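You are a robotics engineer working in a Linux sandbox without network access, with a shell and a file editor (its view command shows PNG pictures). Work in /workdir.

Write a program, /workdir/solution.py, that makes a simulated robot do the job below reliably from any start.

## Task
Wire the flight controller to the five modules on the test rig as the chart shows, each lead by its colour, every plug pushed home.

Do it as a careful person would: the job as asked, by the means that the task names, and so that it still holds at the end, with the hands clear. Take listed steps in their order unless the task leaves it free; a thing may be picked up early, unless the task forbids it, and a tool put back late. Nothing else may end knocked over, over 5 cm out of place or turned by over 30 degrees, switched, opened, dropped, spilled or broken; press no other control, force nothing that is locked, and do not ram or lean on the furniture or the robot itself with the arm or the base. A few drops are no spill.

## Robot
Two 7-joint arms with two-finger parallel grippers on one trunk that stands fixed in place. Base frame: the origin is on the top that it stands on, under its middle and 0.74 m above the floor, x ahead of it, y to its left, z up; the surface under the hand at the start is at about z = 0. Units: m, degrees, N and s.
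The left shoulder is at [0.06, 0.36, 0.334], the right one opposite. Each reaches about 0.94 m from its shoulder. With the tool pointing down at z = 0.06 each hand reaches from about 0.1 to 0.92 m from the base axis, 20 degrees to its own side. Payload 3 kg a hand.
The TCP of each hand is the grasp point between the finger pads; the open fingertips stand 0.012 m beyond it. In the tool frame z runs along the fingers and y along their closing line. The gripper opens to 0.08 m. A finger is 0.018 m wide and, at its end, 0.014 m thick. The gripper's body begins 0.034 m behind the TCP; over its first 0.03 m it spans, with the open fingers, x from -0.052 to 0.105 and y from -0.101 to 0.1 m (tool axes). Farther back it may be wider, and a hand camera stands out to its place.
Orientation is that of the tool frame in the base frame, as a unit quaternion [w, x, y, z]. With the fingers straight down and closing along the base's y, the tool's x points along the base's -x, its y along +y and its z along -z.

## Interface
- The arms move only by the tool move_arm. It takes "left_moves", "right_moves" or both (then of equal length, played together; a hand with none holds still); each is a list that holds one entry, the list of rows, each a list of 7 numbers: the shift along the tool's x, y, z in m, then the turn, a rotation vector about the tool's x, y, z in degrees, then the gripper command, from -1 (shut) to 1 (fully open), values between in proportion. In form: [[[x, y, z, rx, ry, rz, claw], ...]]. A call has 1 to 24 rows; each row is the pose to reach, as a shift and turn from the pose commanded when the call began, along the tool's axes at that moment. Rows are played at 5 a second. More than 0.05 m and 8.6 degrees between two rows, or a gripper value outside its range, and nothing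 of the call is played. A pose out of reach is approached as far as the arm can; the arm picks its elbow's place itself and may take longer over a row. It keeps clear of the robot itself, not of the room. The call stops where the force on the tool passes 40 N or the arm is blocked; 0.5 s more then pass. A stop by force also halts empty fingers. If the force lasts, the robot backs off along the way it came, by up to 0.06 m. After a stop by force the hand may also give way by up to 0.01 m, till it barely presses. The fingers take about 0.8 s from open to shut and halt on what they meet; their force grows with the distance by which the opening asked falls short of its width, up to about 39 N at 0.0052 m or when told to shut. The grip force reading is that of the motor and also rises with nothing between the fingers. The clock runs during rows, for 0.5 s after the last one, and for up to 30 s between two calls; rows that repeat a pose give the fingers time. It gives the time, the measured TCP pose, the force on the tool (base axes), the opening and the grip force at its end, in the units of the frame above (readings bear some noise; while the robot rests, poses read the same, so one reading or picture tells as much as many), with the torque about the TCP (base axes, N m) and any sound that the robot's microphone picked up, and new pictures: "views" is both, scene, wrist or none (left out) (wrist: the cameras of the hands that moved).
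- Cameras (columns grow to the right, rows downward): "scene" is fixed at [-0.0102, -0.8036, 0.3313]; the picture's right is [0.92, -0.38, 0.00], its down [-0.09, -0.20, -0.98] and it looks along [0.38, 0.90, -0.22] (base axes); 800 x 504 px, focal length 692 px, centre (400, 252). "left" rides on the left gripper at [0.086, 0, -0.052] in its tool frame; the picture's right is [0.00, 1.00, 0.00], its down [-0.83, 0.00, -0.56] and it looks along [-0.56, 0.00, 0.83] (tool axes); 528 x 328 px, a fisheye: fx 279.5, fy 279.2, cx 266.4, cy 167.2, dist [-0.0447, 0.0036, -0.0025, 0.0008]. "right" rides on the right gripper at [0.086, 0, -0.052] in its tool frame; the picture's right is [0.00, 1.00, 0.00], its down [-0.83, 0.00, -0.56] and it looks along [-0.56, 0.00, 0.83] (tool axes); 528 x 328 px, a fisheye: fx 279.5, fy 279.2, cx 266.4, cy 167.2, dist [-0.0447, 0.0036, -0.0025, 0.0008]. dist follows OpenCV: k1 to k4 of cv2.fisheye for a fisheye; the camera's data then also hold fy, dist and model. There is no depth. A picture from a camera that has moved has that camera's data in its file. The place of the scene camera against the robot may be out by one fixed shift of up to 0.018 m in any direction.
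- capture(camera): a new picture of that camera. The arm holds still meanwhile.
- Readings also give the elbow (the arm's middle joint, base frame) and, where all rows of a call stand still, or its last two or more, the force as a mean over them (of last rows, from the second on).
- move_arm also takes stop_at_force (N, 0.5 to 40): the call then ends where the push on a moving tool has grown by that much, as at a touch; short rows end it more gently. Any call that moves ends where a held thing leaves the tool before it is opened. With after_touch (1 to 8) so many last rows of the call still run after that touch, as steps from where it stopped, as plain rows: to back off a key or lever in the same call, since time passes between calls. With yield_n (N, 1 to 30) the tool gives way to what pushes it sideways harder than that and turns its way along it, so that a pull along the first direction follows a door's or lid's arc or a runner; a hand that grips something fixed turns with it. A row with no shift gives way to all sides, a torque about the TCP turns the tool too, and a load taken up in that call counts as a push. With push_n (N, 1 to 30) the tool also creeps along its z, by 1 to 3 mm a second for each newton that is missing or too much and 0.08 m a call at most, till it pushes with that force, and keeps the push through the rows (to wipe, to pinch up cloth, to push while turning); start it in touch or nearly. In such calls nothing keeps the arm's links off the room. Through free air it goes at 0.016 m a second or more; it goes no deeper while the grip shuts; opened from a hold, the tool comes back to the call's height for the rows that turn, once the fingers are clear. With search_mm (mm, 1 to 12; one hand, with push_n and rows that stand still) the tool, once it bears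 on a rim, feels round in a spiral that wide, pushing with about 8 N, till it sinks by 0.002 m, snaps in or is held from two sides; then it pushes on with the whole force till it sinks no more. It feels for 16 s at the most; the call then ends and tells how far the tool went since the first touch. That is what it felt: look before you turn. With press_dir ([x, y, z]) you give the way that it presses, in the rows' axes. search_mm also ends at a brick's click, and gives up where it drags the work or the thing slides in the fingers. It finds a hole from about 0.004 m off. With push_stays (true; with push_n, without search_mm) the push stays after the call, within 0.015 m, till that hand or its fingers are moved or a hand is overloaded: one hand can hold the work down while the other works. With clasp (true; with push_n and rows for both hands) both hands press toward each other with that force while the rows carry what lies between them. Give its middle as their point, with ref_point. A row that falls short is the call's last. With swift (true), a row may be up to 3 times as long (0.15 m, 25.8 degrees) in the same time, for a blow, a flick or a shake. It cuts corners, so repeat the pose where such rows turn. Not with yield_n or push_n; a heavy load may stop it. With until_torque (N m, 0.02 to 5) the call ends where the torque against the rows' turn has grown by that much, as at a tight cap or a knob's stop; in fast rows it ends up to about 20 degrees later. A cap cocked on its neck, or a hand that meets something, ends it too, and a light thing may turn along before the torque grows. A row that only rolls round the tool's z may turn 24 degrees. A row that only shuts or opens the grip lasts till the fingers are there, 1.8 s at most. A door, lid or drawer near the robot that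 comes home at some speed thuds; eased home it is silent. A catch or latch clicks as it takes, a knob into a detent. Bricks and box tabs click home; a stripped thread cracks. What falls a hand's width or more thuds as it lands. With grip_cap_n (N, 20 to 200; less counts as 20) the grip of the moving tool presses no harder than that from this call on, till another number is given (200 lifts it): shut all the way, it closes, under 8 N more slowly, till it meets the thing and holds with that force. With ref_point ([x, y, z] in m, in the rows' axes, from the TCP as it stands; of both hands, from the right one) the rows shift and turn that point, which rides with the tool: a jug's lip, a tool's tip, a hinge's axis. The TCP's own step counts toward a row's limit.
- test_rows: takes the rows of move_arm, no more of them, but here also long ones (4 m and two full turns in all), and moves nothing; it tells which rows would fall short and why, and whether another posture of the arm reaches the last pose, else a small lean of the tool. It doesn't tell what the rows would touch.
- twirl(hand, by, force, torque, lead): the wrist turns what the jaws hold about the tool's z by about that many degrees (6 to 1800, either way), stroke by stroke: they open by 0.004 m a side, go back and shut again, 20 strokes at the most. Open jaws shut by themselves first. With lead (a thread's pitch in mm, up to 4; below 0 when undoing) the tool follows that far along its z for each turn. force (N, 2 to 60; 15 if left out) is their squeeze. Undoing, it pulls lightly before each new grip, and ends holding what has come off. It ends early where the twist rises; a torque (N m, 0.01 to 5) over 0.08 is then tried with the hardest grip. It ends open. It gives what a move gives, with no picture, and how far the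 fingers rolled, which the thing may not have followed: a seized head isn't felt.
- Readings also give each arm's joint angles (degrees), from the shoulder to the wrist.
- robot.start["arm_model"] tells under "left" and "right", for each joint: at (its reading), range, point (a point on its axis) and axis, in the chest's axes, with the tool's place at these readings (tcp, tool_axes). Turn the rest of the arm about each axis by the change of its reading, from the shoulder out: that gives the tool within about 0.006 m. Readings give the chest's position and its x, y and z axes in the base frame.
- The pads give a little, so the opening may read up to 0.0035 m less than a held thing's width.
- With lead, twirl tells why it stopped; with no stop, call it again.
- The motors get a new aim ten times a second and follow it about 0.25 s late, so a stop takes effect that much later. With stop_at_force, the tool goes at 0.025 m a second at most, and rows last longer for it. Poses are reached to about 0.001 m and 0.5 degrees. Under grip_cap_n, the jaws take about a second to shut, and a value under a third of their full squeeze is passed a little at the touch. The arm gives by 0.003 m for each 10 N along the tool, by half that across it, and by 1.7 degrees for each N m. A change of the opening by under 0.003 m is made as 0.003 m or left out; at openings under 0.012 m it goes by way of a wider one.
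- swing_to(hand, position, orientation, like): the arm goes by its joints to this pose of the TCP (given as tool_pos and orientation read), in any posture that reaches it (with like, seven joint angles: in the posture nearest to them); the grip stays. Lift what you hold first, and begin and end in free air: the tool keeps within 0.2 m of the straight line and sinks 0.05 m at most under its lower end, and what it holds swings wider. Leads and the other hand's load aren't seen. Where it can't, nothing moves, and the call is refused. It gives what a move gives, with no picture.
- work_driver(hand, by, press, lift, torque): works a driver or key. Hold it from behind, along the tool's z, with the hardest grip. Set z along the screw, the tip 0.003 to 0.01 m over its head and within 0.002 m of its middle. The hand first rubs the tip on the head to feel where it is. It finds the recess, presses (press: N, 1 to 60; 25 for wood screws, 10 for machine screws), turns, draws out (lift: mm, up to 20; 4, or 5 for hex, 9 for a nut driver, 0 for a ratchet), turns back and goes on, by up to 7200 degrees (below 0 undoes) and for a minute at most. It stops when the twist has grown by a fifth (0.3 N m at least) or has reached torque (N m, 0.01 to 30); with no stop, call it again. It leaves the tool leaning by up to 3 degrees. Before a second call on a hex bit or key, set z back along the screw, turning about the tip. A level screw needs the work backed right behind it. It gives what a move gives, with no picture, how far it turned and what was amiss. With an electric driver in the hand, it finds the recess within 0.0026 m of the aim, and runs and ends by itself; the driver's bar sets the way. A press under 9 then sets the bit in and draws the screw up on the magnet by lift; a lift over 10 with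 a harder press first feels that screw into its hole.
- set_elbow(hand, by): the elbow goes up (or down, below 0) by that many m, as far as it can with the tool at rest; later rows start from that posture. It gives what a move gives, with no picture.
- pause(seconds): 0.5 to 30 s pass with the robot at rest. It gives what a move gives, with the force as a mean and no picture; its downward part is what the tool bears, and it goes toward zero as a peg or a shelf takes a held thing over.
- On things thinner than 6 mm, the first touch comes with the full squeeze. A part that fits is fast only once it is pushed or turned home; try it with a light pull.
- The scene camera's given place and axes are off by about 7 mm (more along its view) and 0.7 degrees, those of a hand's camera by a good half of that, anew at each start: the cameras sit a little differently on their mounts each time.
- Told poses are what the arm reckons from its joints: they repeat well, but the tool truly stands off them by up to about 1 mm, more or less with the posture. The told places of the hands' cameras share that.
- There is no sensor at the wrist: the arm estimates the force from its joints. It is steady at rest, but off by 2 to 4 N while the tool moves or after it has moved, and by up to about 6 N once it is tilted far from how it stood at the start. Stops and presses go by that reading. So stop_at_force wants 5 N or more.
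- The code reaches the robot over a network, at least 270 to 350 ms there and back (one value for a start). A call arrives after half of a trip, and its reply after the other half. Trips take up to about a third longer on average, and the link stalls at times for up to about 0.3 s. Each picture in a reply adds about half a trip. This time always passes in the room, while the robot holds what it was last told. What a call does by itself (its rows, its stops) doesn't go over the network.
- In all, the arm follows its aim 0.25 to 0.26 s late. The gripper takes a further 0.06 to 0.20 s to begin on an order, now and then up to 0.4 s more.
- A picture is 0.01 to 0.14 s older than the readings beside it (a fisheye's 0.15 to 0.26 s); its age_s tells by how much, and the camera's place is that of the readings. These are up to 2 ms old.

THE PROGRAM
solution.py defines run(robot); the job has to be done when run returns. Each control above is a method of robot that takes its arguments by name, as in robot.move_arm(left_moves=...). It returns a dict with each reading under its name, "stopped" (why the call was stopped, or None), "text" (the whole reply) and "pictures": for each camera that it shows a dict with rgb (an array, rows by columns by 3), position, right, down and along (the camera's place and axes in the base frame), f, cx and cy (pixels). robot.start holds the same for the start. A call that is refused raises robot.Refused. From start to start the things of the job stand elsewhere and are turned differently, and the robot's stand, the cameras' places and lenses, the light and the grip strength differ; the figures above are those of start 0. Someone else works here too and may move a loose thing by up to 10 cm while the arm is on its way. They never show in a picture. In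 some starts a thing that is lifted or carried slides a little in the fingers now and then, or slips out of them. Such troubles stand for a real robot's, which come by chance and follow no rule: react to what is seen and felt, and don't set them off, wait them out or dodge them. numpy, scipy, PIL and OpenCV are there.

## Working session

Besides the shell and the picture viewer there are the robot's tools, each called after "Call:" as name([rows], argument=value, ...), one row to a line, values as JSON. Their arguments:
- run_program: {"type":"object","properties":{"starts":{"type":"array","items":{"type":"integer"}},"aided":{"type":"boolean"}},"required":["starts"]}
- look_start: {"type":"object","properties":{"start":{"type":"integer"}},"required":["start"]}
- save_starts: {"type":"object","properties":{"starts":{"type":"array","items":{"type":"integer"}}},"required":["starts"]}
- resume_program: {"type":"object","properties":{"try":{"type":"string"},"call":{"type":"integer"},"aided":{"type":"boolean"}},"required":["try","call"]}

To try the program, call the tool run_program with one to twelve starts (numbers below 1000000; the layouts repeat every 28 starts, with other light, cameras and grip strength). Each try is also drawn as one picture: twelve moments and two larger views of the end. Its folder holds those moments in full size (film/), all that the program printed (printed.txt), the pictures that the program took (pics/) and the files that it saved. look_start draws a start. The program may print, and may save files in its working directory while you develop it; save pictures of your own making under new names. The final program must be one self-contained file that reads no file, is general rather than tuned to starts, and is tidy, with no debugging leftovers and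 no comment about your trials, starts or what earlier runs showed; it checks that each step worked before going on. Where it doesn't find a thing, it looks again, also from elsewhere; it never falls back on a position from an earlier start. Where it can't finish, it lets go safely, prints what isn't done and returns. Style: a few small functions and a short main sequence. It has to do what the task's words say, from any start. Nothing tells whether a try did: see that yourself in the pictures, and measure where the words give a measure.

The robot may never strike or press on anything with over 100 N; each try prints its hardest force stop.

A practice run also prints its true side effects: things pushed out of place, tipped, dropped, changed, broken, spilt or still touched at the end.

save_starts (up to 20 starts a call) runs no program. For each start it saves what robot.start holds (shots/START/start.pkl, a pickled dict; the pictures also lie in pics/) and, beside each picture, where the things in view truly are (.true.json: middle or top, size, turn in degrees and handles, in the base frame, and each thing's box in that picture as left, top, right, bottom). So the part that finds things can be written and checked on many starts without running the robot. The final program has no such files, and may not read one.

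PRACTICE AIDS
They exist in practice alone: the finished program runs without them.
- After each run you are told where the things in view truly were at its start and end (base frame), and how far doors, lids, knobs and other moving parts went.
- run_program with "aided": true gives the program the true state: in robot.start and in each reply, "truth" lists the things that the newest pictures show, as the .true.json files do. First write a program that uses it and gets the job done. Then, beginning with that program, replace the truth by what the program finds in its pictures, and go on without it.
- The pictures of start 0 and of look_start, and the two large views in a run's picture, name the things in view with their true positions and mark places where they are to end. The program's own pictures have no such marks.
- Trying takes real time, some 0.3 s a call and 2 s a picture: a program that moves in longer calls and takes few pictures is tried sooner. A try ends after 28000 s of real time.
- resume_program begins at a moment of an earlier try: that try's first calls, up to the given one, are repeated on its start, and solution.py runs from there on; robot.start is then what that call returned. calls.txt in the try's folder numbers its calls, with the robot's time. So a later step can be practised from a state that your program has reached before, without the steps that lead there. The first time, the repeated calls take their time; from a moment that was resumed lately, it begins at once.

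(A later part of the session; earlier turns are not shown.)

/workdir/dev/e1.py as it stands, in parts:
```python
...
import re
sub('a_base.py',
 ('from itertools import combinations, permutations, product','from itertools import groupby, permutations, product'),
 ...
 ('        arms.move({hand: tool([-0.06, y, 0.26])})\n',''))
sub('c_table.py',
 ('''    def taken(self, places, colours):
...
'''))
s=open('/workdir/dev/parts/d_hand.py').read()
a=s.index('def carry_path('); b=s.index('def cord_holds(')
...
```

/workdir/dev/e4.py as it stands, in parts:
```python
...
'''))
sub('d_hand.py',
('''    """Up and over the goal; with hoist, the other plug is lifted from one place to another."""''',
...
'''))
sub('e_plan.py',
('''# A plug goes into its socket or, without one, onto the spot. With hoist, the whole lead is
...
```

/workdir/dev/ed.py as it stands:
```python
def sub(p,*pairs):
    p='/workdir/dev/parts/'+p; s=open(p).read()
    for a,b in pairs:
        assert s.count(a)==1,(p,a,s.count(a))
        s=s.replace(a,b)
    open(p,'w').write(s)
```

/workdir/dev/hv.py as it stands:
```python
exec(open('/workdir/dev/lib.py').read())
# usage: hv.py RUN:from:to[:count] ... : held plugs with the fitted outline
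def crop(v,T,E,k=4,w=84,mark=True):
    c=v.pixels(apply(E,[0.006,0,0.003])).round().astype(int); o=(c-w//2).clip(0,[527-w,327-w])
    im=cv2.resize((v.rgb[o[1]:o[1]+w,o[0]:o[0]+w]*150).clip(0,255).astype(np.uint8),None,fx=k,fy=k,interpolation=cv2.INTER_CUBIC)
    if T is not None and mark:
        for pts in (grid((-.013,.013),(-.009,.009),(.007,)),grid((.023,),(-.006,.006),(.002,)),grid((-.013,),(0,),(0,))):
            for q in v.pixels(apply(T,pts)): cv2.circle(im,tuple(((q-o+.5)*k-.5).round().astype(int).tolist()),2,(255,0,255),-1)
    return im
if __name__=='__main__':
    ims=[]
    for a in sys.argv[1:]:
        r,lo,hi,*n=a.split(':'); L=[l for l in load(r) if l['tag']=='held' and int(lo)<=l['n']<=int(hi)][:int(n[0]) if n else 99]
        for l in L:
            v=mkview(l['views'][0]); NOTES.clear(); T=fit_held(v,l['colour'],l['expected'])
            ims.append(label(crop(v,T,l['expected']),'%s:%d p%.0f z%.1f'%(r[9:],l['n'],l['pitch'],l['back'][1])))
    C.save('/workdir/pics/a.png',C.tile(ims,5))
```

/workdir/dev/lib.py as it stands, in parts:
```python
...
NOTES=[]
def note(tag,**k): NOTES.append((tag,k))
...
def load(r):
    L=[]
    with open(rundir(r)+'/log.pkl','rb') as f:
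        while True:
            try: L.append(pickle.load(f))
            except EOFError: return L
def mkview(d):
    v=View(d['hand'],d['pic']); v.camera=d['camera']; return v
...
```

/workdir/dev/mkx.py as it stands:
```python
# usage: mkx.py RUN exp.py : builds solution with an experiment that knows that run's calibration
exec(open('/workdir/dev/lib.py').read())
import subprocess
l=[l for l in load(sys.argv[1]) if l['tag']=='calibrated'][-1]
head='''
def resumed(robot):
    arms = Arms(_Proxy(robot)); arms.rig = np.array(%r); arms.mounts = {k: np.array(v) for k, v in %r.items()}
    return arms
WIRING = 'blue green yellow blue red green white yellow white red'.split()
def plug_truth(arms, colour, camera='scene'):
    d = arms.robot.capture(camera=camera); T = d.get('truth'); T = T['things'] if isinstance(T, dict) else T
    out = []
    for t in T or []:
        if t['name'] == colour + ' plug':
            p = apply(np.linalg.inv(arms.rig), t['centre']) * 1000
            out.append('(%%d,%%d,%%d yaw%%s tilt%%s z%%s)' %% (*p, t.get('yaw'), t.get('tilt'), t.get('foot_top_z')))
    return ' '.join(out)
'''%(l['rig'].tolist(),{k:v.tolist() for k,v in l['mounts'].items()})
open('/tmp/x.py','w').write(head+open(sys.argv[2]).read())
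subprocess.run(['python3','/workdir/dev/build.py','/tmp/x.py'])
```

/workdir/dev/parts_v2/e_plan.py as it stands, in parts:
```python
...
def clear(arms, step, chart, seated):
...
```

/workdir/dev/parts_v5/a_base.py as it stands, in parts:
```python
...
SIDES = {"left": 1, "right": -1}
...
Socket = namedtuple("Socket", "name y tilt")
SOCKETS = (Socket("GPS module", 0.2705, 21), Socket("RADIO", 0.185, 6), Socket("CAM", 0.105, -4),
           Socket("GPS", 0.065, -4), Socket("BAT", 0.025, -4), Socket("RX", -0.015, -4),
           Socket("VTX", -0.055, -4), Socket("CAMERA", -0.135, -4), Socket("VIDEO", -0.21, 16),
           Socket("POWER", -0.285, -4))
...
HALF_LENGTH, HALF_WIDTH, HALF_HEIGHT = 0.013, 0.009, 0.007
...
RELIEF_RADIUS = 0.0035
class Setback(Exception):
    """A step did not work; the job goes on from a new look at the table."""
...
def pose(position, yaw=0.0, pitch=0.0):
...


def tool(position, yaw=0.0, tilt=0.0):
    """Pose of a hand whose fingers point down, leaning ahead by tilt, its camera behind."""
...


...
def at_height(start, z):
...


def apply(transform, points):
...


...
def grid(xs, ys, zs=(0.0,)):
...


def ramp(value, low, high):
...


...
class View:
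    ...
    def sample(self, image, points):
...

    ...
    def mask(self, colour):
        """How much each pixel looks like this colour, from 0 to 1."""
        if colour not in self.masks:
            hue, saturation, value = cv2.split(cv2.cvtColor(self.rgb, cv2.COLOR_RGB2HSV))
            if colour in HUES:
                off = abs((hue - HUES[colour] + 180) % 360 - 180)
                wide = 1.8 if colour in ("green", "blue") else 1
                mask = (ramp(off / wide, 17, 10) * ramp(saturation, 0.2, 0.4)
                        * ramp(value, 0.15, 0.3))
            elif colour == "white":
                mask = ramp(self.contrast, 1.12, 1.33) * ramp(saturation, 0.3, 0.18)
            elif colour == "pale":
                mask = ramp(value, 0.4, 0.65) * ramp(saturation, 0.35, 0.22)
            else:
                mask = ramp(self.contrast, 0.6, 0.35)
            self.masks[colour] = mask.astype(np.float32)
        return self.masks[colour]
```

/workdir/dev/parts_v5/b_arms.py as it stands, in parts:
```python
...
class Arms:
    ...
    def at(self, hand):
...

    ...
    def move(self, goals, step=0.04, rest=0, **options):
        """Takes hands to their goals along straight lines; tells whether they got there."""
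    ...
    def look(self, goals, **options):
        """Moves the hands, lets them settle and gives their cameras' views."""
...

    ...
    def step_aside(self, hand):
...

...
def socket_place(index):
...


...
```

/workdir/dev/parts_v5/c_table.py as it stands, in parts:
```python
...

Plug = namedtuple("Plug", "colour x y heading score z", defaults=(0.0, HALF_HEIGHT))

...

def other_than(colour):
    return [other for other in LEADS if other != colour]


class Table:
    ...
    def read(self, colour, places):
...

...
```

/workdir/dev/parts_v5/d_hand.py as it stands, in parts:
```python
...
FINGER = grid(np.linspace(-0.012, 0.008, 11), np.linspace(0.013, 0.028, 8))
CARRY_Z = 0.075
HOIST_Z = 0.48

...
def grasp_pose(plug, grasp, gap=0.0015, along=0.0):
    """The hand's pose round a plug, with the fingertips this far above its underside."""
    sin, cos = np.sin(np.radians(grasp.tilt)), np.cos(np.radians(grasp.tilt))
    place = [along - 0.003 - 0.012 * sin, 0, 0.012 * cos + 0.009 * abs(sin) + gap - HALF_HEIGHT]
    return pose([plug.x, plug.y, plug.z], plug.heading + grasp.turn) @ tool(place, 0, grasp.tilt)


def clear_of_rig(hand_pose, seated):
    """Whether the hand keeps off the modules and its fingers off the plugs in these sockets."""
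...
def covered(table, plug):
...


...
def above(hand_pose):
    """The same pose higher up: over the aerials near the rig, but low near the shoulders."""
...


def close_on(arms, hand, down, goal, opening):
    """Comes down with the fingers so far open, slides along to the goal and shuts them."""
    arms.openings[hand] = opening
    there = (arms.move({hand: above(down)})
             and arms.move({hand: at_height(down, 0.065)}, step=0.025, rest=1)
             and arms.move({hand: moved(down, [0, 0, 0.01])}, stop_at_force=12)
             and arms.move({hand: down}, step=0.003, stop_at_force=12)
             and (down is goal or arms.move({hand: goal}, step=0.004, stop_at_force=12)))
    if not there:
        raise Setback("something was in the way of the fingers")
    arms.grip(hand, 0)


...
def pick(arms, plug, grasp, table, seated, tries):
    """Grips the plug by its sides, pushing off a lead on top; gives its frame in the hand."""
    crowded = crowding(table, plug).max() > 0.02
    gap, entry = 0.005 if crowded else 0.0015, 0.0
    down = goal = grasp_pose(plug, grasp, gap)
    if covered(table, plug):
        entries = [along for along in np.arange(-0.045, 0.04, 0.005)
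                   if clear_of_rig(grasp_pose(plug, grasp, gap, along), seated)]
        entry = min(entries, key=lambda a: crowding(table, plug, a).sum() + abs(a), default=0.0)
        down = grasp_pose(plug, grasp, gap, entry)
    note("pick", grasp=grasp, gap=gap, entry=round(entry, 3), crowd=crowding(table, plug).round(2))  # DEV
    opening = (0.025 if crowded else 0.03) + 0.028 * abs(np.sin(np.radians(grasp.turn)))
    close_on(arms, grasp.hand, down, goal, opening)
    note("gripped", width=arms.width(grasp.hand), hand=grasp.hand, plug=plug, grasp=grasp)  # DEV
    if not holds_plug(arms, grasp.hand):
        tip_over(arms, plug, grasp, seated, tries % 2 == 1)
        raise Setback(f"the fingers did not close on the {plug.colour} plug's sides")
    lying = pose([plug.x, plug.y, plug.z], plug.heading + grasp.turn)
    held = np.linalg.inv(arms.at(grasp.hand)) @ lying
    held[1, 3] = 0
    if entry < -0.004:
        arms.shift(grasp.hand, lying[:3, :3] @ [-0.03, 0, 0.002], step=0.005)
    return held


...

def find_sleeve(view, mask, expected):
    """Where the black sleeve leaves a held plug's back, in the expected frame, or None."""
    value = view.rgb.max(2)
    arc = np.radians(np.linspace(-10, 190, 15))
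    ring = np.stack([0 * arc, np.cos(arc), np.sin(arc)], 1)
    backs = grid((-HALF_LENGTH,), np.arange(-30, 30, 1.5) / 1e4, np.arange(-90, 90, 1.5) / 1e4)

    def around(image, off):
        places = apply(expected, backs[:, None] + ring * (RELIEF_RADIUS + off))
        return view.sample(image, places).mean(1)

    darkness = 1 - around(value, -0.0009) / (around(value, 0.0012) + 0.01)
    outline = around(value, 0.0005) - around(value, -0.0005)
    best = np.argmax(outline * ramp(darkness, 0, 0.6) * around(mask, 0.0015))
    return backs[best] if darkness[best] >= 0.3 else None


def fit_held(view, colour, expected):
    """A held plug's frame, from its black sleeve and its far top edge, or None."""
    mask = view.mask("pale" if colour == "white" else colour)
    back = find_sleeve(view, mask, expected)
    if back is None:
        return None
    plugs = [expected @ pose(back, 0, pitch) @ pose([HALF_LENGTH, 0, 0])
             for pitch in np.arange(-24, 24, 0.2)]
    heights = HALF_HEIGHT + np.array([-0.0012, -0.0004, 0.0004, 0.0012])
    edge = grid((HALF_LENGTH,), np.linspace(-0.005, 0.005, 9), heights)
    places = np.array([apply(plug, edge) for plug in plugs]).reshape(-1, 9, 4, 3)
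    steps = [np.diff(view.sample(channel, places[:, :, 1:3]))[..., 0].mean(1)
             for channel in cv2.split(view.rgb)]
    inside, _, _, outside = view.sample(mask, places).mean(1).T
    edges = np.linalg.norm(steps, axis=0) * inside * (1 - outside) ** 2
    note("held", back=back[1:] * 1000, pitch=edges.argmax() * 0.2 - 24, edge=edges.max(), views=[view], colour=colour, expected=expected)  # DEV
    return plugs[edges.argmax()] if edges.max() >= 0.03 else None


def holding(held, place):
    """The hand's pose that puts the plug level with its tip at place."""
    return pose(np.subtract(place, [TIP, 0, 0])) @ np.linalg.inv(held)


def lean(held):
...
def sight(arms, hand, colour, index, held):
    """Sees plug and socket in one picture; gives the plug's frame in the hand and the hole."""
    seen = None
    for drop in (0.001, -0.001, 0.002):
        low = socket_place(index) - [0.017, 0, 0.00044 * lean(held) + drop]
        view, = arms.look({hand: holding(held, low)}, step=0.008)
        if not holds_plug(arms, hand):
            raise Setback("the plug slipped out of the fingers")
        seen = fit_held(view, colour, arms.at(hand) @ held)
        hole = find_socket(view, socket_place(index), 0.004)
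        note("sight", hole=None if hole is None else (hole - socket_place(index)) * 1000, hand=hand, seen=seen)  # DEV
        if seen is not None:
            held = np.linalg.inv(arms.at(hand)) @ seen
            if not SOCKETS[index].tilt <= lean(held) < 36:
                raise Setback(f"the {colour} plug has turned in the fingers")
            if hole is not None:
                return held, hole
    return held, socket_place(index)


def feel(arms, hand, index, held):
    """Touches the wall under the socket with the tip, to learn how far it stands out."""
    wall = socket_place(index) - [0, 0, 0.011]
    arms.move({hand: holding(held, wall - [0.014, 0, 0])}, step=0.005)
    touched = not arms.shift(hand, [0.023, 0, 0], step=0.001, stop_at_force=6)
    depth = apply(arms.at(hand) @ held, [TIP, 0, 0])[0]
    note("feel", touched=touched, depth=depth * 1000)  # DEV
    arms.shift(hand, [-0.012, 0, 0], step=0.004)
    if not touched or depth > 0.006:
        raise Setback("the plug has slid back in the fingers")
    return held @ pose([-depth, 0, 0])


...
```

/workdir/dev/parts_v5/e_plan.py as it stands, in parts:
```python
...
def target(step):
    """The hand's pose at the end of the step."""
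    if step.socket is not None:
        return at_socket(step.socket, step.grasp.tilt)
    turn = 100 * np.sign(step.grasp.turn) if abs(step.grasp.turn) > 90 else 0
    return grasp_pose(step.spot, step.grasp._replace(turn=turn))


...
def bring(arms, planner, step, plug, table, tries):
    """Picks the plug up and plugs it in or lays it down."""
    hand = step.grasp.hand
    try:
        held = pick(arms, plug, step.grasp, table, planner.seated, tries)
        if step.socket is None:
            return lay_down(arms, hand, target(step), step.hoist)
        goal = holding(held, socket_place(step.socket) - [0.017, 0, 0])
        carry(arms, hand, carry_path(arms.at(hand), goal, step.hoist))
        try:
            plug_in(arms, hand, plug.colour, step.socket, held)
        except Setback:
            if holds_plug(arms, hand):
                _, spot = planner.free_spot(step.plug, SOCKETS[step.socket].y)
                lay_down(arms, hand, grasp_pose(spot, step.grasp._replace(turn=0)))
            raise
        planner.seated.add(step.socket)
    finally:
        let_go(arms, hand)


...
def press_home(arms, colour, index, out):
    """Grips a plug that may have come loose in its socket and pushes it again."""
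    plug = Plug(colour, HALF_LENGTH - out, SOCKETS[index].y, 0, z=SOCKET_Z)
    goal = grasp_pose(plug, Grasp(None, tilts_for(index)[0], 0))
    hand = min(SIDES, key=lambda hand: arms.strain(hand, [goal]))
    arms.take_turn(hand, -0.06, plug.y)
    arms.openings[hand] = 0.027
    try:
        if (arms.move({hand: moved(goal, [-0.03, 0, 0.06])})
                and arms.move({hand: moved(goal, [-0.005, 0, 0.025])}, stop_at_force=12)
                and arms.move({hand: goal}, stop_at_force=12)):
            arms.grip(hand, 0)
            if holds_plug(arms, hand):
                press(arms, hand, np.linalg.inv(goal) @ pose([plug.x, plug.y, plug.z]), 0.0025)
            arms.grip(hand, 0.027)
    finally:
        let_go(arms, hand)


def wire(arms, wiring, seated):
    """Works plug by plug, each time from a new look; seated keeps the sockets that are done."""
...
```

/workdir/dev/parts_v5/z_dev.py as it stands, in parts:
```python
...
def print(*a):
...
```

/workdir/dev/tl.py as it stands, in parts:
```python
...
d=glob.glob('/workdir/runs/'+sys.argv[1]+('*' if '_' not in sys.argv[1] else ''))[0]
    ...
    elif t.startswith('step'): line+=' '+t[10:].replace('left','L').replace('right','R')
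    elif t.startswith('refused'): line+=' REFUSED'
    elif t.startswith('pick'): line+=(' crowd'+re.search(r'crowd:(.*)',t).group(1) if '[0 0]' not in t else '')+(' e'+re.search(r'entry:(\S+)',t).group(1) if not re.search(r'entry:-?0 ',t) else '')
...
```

```bash
cd /workdir && python3 - <<'E'
exec(open('dev/ed.py').read())
sub('a_base.py',
('''Socket("CAMERA", -0.135, -4)''','''Socket("CAMERA", -0.135, 5)'''),
('''ramp(value, 0.4, 0.65) * ramp(saturation, 0.35, 0.22)''','''ramp(value, 0.35, 0.6) * ramp(saturation, 0.48, 0.33)'''))
sub('c_table.py',
('''Plug = namedtuple("Plug", "colour x y heading score z", defaults=(0.0, HALF_HEIGHT))''','''Plug = namedtuple("Plug", "colour x y heading score z pitch", defaults=(0.0, HALF_HEIGHT, 0.0))'''),
('''def other_than(colour):''','''def plug_frame(plug, turn=0.0):
    return pose([plug.x, plug.y, plug.z], plug.heading + turn, plug.pitch)


def other_than(colour):'''))
s=open('dev/parts/d_hand.py').read()
a=s.index('def find_sleeve('); b=s.index('def holding(')
s=s[:a]+'''def fit_held(view, colour, expected):
    """A held plug's frame, from its black sleeve and its far top edge, or None."""
    back = find_sleeve(view, colour, expected)
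    if back is None:
        return None
    plugs = [expected @ pose(back, 0, pitch) @ pose([HALF_LENGTH, 0, 0])
             for pitch in np.arange(-45, 45, 0.2)]
    plugs = [plug for plug in plugs if (view.camera - plug)[:3, 3] @ plug[:3, 2] > HALF_HEIGHT]
    heights = HALF_HEIGHT + np.array([-0.0012, -0.0004, 0.0004, 0.0012])
    edge = grid((HALF_LENGTH,), np.linspace(-0.005, 0.005, 9), heights)
    places = np.array([apply(plug, edge) for plug in plugs]).reshape(-1, 9, 4, 3)
    steps = [np.diff(view.sample(channel, places[:, :, 1:3]))[..., 0].mean(1)
             for channel in cv2.split(view.rgb)]
    inside, _, _, outside = view.sample(body_mask(view, colour), places).mean(1).T
    edges = np.linalg.norm(steps, axis=0) * np.minimum.accumulate(inside) * (1 - outside) ** 2
    note("held", back=back[1:] * 1000, pitch=lean(np.linalg.inv(expected) @ plugs[edges.argmax()]), edge=edges.max(), views=[view], colour=colour, expected=expected)  # DEV
    return plugs[edges.argmax()] if edges.max() >= 0.03 else None


'''+s[b:]
open('dev/parts/d_hand.py','w').write(s)
sub('d_hand.py',
('''    return pose([plug.x, plug.y, plug.z], plug.heading + grasp.turn) @ tool(place, 0, grasp.tilt)
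''','''    return plug_frame(plug, grasp.turn) @ tool(place, 0, grasp.tilt)
'''),
('''CARRY_Z = 0.075
''','''HOVER_Z = 0.065
CARRY_Z = 0.075
'''),
('''def close_on(arms, hand, down, goal, opening):
''','''def body_mask(view, colour):
    return view.mask("pale" if colour == "white" else colour)


def find_sleeve(view, colour, expected):
    """Where the black sleeve leaves a plug's back, in the plug's expected frame, or None."""
    value = view.rgb.max(2)
    arc = np.radians(np.linspace(-10, 190, 15))
    ring = np.stack([0 * arc, np.cos(arc), np.sin(arc)], 1)
    backs = grid((-HALF_LENGTH,), np.arange(-30, 30, 1.5) / 1e4, np.arange(-90, 150, 1.5) / 1e4)

    def around(image, off):
        places = apply(expected, backs[:, None] + ring * (RELIEF_RADIUS + off))
        return view.sample(image, places).mean(1)

    darkness = 1 - around(value, -0.0009) / (around(value, 0.0012) + 0.01)
    outline = around(value, 0.0005) - around(value, -0.0005)
    best = np.argmax(outline * ramp(darkness, 0, 0.6) * around(body_mask(view, colour), 0.0015))
    return backs[best] if darkness[best] >= 0.3 else None


def look_from_behind(arms, plug, grasp):
    """Gives the plug with its pitch, as a kink in its cord may prop its back up."""
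    down = grasp_pose(plug, grasp)
    arms.openings[grasp.hand] = 0.035
    arms.move({grasp.hand: above(down)})
    view, = arms.look({grasp.hand: at_height(down, HOVER_Z)}, step=0.025)
    back = find_sleeve(view, plug.colour, plug_frame(plug))
    rise = 0 if back is None else max(back[2], 0)
    note("behind", back=back if back is None else back[1:] * 1000, views=[view], colour=plug.colour, expected=plug_frame(plug))  # DEV
    return plug._replace(z=plug.z + rise / 2, pitch=-np.degrees(np.arcsin(rise / 2 / HALF_LENGTH)))


def close_on(arms, hand, down, goal, opening):
'''),
('''    there = (arms.move({hand: above(down)})
             and arms.move({hand: at_height(down, 0.065)}, step=0.025, rest=1)
''','''    there = ((arms.at(hand)[2, 3] < CARRY_Z or arms.move({hand: above(down)}))
             and arms.move({hand: at_height(down, HOVER_Z)}, step=0.025, rest=1)
'''),
('''    down = goal = grasp_pose(plug, grasp, gap)
    if covered(table, plug):
''','''    down = goal = grasp_pose(plug, grasp, gap)
    if not clear_of_rig(goal, seated):
        raise Setback(f"the {plug.colour} plug lies too near the rig")
    if covered(table, plug):
'''),
('''    lying = pose([plug.x, plug.y, plug.z], plug.heading + grasp.turn)
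''','''    lying = plug_frame(plug, grasp.turn)
'''),
('''    """Touches the wall under the socket with the tip, to learn how far it stands out."""
    wall = socket_place(index) - [0, 0, 0.011]
''','''    """Touches the wall beside the socket with the tip, to learn how far that stands out."""
    wall = socket_place(index) + [0, 0.0045, 0]
'''),
('''if not SOCKETS[index].tilt <= lean(held) < 36:''','''if not SOCKETS[index].tilt <= lean(held) < 33:'''),
)
sub('e_plan.py',
('''        held = pick(arms, plug, step.grasp, table, planner.seated, tries)
''','''        if step.socket is not None:
            plug = look_from_behind(arms, plug, step.grasp)
        held = pick(arms, plug, step.grasp, table, planner.seated, tries)
'''),
('''np.linalg.inv(goal) @ pose([plug.x, plug.y, plug.z])''','''np.linalg.inv(goal) @ plug_frame(plug)'''))
s=open('dev/tl.py').read()
s=s.replace("    elif t.startswith('refused')","""    elif t.startswith('behind'):
        m=re.search(r'back:\\[(\\S+) (\\S+)\\]',t); line+=' b?' if not m else ' b%s'%m.group(2) if abs(float(m.group(2)))>1 else ''
    elif t.startswith('refused')""")
open('dev/tl.py','w').write(s)
E
cat > dev/t10.py <<'E'
exec(open('/workdir/dev/lib.py').read())
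from multiprocessing import Pool
def job(r):
    out=[]
    for l in load(r):
        if l['tag']=='held':
            NOTES.clear(); T=fit_held(mkview(l['views'][0]),l['colour'],l['expected'])
            k=NOTES[-1][1] if NOTES else dict(back=np.array([99,99]),pitch=99,edge=0)
            out.append((r,l['n'],l['colour'],l['back'],l['pitch'],k['back'],k['pitch'],k['edge']))
    return out
R=[d.split('/')[-1] for p in sys.argv[1:] for d in sorted(glob.glob('/workdir/runs/%s_*'%p))]
A=sum(Pool(2).map(job,R),[]); print(len(A))
D=[a for a in A if abs(a[3]-a[5]).max()>.4 or abs(a[4]-a[6])>1.5 or a[7]<.03]
for a in D:
    if a[0][9:] not in('124','131') or a[1]<600: print(a[0][4:],a[1],a[2],a[3],'%.0f'%a[4],'->',a[5],'%.0f e%.2f'%a[6:])
print(len(D))
E
python3 dev/t10.py 021 025
```

```text
575
start101 399 red [-0.15  0.45] -3 -> [-0.15  0.45] -0 e0.11
start104 576 red [-0.45  3.9 ] -8 -> [-0.45  3.9 ] -6 e0.10
start105 323 white [-0.15  3.45] -5 -> [-0.15  3.45] 0 e0.26
start86 322 white [-0.6   3.75] -8 -> [-0.6   3.75] 26 e0.08
start92 506 red [-0.    1.65] 16 -> [0.   1.65] -4 e0.14
start113 469 red [0.15 4.05] 12 -> [0.15 4.05] -7 e0.10
start113 473 red [-0.45  1.35] -20 -> [-0.45  1.35] -18 e0.13
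start113 482 red [0.15 0.  ] 0 -> [0.15 0.  ] 2 e0.12
start113 486 red [ 0.  -0.3] 0 -> [ 0.  -0.3] 2 e0.13
start117 609 red [ 0.3  -0.15] -0 -> [ 0.3  -0.15] 1 e0.12
start117 613 red [-0.15  0.15] -0 -> [-0.15  0.15] 2 e0.11
start123 324 green [1.2  4.05] -20 -> [1.2  4.05] -9 e0.05
start123 414 blue [1.2  4.35] -6 -> [1.2  4.35] -5 e0.21
start123 487 red [1.65 3.6 ] -6 -> [1.65 3.6 ] -4 e0.10
start127 302 white [-0.45 -0.3 ] -2 -> [-0.45 -0.3 ] 0 e0.72
start130 248 green [0.   3.75] -18 -> [0.   3.75] -9 e0.04
start131 174 white [0.   0.45] 19 -> [0.   0.45] 6 e0.56
start131 212 white [-0.15  0.3 ] 18 -> [-0.15  0.3 ] -2 e0.18
start131 270 white [ 0.  -0.3] 19 -> [ 0.  -0.3] 6 e0.52
start131 593 red [2.85 5.1 ] -10 -> [2.85 5.1 ] -9 e0.15
start135 503 red [-0.45  1.95] 14 -> [ 1.5  13.65] -1 e0.00
start135 507 red [1.65 6.3 ] -22 -> [1.65 6.3 ] -19 e0.01
start135 516 red [-0.3  -0.75] 18 -> [-0.3  -0.75] 2 e0.06
start135 520 red [1.35 6.3 ] -6 -> [1.35 6.3 ] -26 e0.00
start135 521 red [1.65 6.15] -12 -> [1.65 6.15] -26 e0.00
start135 522 red [1.5  6.45] -6 -> [1.5  6.45] -26 e0.00
start135 531 red [-0.15 -0.15] -23 -> [-0.15 -0.15] -21 e0.01
start135 545 red [0.15 0.3 ] 19 -> [0.15 0.3 ] -2 e0.13
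start135 560 red [0.45 6.  ] -23 -> [0.45 6.  ] -20 e0.01
start135 565 red [-1.2  -1.05] 21 -> [-1.2  -1.05] -1 e0.09
91
```

```bash
cd /workdir && python3 dev/hv.py 021_start86:322:322 021_start105:323:323 025_start131:174:174 025_start131:270:270 025_start135:503:503 025_start135:507:507 025_start135:520:520 025_start135:545:545 025_start123:324:324 025_start130:248:248
```

```text
(no output)
```

View /workdir/pics/a.png

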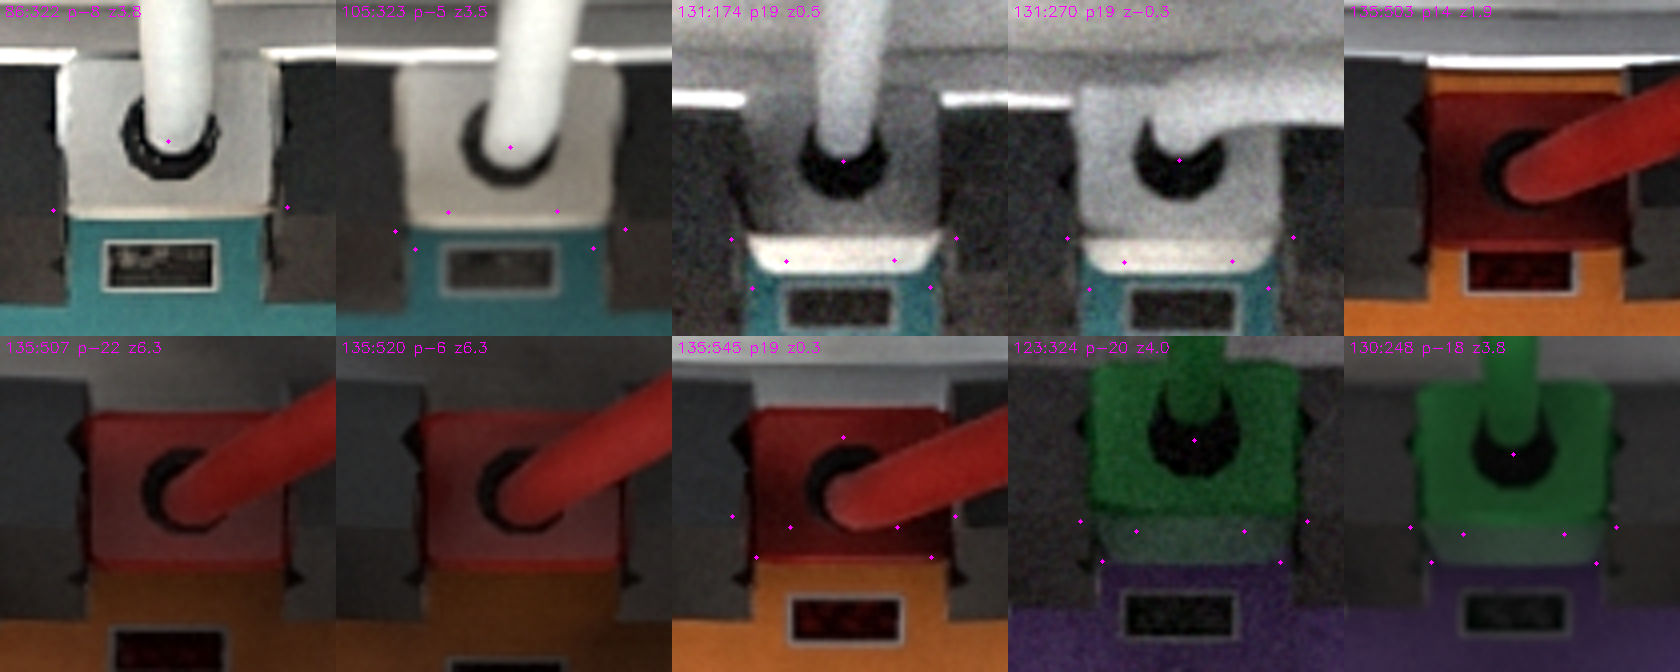

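```bash
cd /workdir && python3 - <<'E'
exec(open('/workdir/dev/lib.py').read())
from multiprocessing import Pool
# colours of the white plug's top and of the wall just beyond it
for r in sorted(glob.glob('/workdir/runs/02[15]_*')):
    r=r.split('/')[-1]; L=[l for l in load(r) if l['tag']=='held' and l['colour']=='white']; seen=set(); o=[]
    for l in L:
        y=round(l['expected'][1,3],1)
        if y!=-0.2 or y in seen: continue
        seen.add(y); v=mkview(l['views'][0]); hsv=cv2.cvtColor(v.rgb,cv2.COLOR_RGB2HSV)
        def col(P):
            c=np.array([[[np.median(v.sample(v.rgb[...,k].copy(),P)) for k in range(3)]]],np.float32); return cv2.cvtColor(c,cv2.COLOR_RGB2HSV)[0,0]
        B=l['expected']@pose([-.013,l['back'][0]/1e3,l['back'][1]/1e3])
        o+=[col(apply(B,grid((0,),(-.006,.006),(.002,.004)))),col(apply(B,grid((0,),(-.004,0,.004),(.0076,)))),col(grid((0,),(-.004,0,.004),(.0045,))+socket_place(8))]
    print(r[9:],*o)
E
```

```text
100 [36.5   0.12  0.89] [179.24   0.47   0.48] [187.96   0.42   0.61]
101 [53.91  0.01  0.81] [41.87  0.05  1.18] [187.27   0.46   0.64]
104 [137.94   0.02   0.92] [46.13  0.1   1.28] [185.27   0.46   0.8 ]
105 [35.1   0.14  0.96] [178.77   0.21   0.53] [182.39   0.39   0.59]
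106 [29.27  0.02  0.98] [32.4   0.07  1.41] [186.94   0.44   0.66]
84 [38.34  0.07  0.98] [58.22  0.04  1.28] [186.64   0.47   0.66]
86 [51.04  0.06  1.13] [178.76   0.47   0.67] [179.46   0.43   0.76]
87 [63.1   0.17  1.16] [151.87   0.27   0.92] [170.18   0.42   0.81]
91 [31.05  0.12  0.91] [35.36  0.11  1.29] [184.11   0.44   0.61]
92 [39.63  0.07  1.17] [188.37   0.52   0.46] [187.42   0.45   0.58]
93 [132.87   0.02   0.74] [122.1    0.07   1.09] [184.56   0.45   0.67]
94 [58.3   0.02  1.09] [40.13  0.06  0.91] [182.6    0.43   0.72]
113 [231.48   0.03   0.62] [34.75  0.1   1.16] [188.57   0.45   0.64]
116 [189.85   0.01   1.12] [35.69  0.06  1.11] [188.09   0.45   0.65]
117 [111.35   0.01   1.03] [45.12  0.09  1.06] [184.91   0.4    0.61]
118 [37.52  0.02  0.74] [40.32  0.13  1.49] [186.01   0.43   0.78]
123 [217.52   0.04   0.88] [40.71  0.04  1.3 ] [189.07   0.45   0.73]
124 [193.99   0.03   0.81] [39.47  0.04  1.11] [191.14   0.39   0.7 ]
125 [25.86  0.05  0.81] [184.46   0.52   0.5 ] [185.32   0.49   0.63]
126 [148.62   0.08   1.26] [89.82  0.09  1.67] [182.89   0.46   0.86]
127 [131.64   0.02   0.92] [39.5   0.12  1.14] [184.71   0.42   0.62]
130 [78.95  0.04  0.81] [31.72  0.07  1.09] [185.14   0.42   0.7 ]
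131 [354.33   0.06   0.48] [37.51  0.09  1.61] [0. 0. 0.]
135 [43.2   0.05  1.14] [43.53  0.08  1.34] [190.71   0.47   0.57]
```

```bash
cd /workdir && python3 - <<'E'
exec(open('dev/ed.py').read())
sub('a_base.py',
('''ramp(value, 0.35, 0.6) * ramp(saturation, 0.48, 0.33)''','''ramp(value, 0.3, 0.55) * ramp(saturation, 0.33, 0.2)'''))
sub('d_hand.py',
('''    for drop in (0.001, -0.001, 0.002):
        low = socket_place(index) - [0.017, 0, 0.00044 * lean(held) + drop]
''','''    for drop in (0.0015, 0, 0.003):
        low = socket_place(index) - [0.017, 0, 0.0005 * lean(held) + drop]
'''))
E
python3 dev/t10.py 021 025 | grep -v start135
```

```text
575
start101 399 red [-0.15  0.45] -3 -> [-0.15  0.45] -0 e0.11
start104 576 red [-0.45  3.9 ] -8 -> [-0.45  3.9 ] -6 e0.10
start105 323 white [-0.15  3.45] -5 -> [-0.15  3.45] 0 e0.16
start92 506 red [-0.    1.65] 16 -> [0.   1.65] -4 e0.14
start113 469 red [0.15 4.05] 12 -> [0.15 4.05] -7 e0.10
start113 473 red [-0.45  1.35] -20 -> [-0.45  1.35] -18 e0.13
start113 482 red [0.15 0.  ] 0 -> [0.15 0.  ] 2 e0.12
start113 486 red [ 0.  -0.3] 0 -> [ 0.  -0.3] 2 e0.13
start117 609 red [ 0.3  -0.15] -0 -> [ 0.3  -0.15] 1 e0.12
start117 613 red [-0.15  0.15] -0 -> [-0.15  0.15] 2 e0.11
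start123 324 green [1.2  4.05] -20 -> [1.2  4.05] -9 e0.05
start123 414 blue [1.2  4.35] -6 -> [1.2  4.35] -5 e0.21
start123 487 red [1.65 3.6 ] -6 -> [1.65 3.6 ] -4 e0.10
start127 302 white [-0.45 -0.3 ] -2 -> [-0.45 -0.3 ] 0 e0.71
start130 248 green [0.   3.75] -18 -> [0.   3.75] -9 e0.04
start131 174 white [0.   0.45] 19 -> [0.   0.45] 6 e0.48
start131 212 white [-0.15  0.3 ] 18 -> [-0.15  0.3 ] -2 e0.21
start131 270 white [ 0.  -0.3] 19 -> [ 0.  -0.3] 6 e0.32
start131 593 red [2.85 5.1 ] -10 -> [2.85 5.1 ] -9 e0.15
90
```

```bash
cd /workdir && python3 - <<'E'
exec(open('dev/ed.py').read())
sub('d_hand.py',
('''def find_sleeve(view, colour, expected):
''','''def find_sleeve(view, colour, expected, lowest, highest):
'''),
('''    backs = grid((-HALF_LENGTH,), np.arange(-30, 30, 1.5) / 1e4, np.arange(-90, 150, 1.5) / 1e4)
''','''    cell = 0.00015
    backs = grid((-HALF_LENGTH,), np.arange(-0.003, 0.003, cell), np.arange(lowest, highest, cell))
'''),
('''find_sleeve(view, plug.colour, plug_frame(plug))''','''find_sleeve(view, plug.colour, plug_frame(plug), -0.003, 0.015)'''),
('''    back = find_sleeve(view, colour, expected)
''','''    back = find_sleeve(view, colour, expected, -0.009, 0.009)
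'''))
E
cat > dev/x_go.py <<'E'
ROUNDS = 6
def run(robot):
    arms = resumed(robot); _ST['arms'] = arms
    seated = set()
    global survey
    old = survey; count = [0]
    def survey(*a):
        count[0] += 1
        if count[0] > ROUNDS: raise Setback('end')
        r = old(*a)
        if count[0] == 1: arms.latched = len(r[1])
        return r
    try: wire(arms, WIRING, seated)
    except Setback: pass
    print(seated, arms.latched)
    for hand in SIDES: arms.step_aside(hand)
E
python3 dev/mkx.py 025_start124 dev/x_go.py
```

```text
1320 lines
```

Call:
resume_program(try="025_start124", call=665)

```text
start 124: the program ran to its end; ended at 2389 s after 214 calls; force stops 2, the hardest at 41 N; side effects: none; picture: runs/026_start124/film.png
truly, at the start (base frame, m): yellow lead middle [0.268, -0.176, 0.003]; yellow plug middle [0.386, -0.14, 0.007], turned -98.0 degrees; yellow plug middle [0.372, -0.243, 0.007], turned -98.0 degrees; blue lead middle [0.239, 0.306, 0.003]; blue plug middle [0.359, 0.335, 0.007], turned -101.0 degrees; blue plug middle [0.339, 0.233, 0.007], turned -101.0 degrees; red lead middle [0.205, 0.096, 0.003]; red plug middle [0.323, 0.133, 0.007], turned -97.0 degrees; red plug middle [0.309, 0.03, 0.007], turned -97.0 degrees; green lead middle [0.247, -0.297, 0.003]; green plug middle [0.371, -0.296, 0.007], turned -115.0 degrees; green plug middle [0.327, -0.391, 0.007], turned -114.0 degrees; white lead middle [0.318, 0.009, 0.005]; white plug middle [0.414, 0.102, 0.007], turned -105.0 degrees; white plug middle [0.388, 0.001, 0.007], turned -105.0 degrees; wiring chart middle [0.663, -0.067, 0.133], turned -90.0 degrees
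truly, at the end (base frame, m): yellow lead middle [0.357, -0.066, 0.012]; yellow plug middle [0.452, 0.055, 0.036], turned -89.0 degrees; yellow plug middle [0.452, -0.185, 0.036], turned -90.0 degrees; blue lead middle [0.349, 0.114, 0.016]; blue plug middle [0.451, 0.22, 0.036], turned -89.0 degrees; blue plug middle [0.452, 0.015, 0.036], turned -90.0 degrees; red lead middle [0.39, -0.185, 0.026]; red plug middle [0.452, -0.335, 0.036], turned 90.0 degrees; red plug middle [0.452, -0.025, 0.036], turned -88.0 degrees; green lead middle [0.35, 0.036, 0.015]; green plug middle [0.452, 0.135, 0.036], turned -89.0 degrees; green plug middle [0.452, -0.065, 0.036], turned -90.0 degrees; white lead middle [0.373, -0.23, 0.017]; white plug middle [0.452, -0.105, 0.036], turned -89.0 degrees; white plug middle [0.452, -0.26, 0.036], turned -90.0 degrees
[13] Trying again: the red plug lies too near the rig.
[46] Trying again: the plug has slid back in the fingers.
[122] Trying again: the hand did not get to where the lead goes.
[212] {0, 1, 2, 3, 4, 5, 6, 7, 8, 9} 10
```

```bash
cd /workdir && ls && ls dev dev/parts && wc -l dev/parts/* && python3 dev/tl.py 026_start124
```

```text
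dev
pics
runs
shots
solution.py
start0
dev:
build.py
cal.py
cal2.py
common.py
cv.py
det.py
e1.py
e2.py
e3.py
e4.py
ed.py
hv.py
lay.pkl
lay.py
lib.py
m2.py
mkx.py
motion.py
parts
parts_v2
parts_v3
parts_v4
parts_v5
rmap.py
show.py
solution_v3.py
solution_v4.py
sv.py
sweep.py
sweep2.py
t.py
t1.py
t10.py
t2.py
t3.py
t4.py
t5.py
t6.py
t7.py
t8.py
t9.py
tl.py
v1.py
x_go.py
x_home.py
x_lift.py
x_look.py
x_post.py
x_reach.py
x_room.py
x_tip.py

dev/parts:
a_base.py
b_arms.py
c_table.py
d_hand.py
e_plan.py
z_dev.py
  153 dev/parts/a_base.py
  290 dev/parts/b_arms.py
  107 dev/parts/c_table.py
  351 dev/parts/d_hand.py
  338 dev/parts/e_plan.py
   52 dev/parts/z_dev.py
 1291 total
5 #########. L0 $2.5 r(-113,-68,-50) R/0/0 9 b14.8 => the red plug lies too near the rig
19 #########. L9 $3.9 r(-110,-69,-55) L/25/0 9 b2.1 crowd[0 0.38] held(0.45,8.55,25) nohole held(-0.45,0.6,-29) nohole held(-0,0.45,-5.8) nohole feel9.51 !f [42>-193,-165,16 short3 F0,1,2] !reach(meet the other arm) !reach(meet the other arm) => the plug has slid back in the fing !reach(meet the other arm) [47>-141,-129,330 short262 F0,0,0]
52 #########. L9 p2.6
76 #########. L9 $2.7 r(-212,-28,-59) L/25/0 9 b? g18.0 nohole nohole nohole nohole nohole nohole feel8.66 !reach(meet the other arm) [117>-193,-165,75 short34 F0,0,0] !reach(meet the other arm) !reach(meet the other arm) => the hand did not get to where the  !reach(meet the other arm) [123>-121,-164,330 short260 F0,0,0]
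128 #########. L9 $3 r(-165,-185,10) L/12/0 9 b14.8 !f feel2.14 !!40N !f feel-0.0616 !f feel0.14 !!41N !f feel-0.199 SNAP39/-29
212 ########## L10 => {0, 1, 2, 3, 4, 5, 6, 7, 8, 9} 10
```

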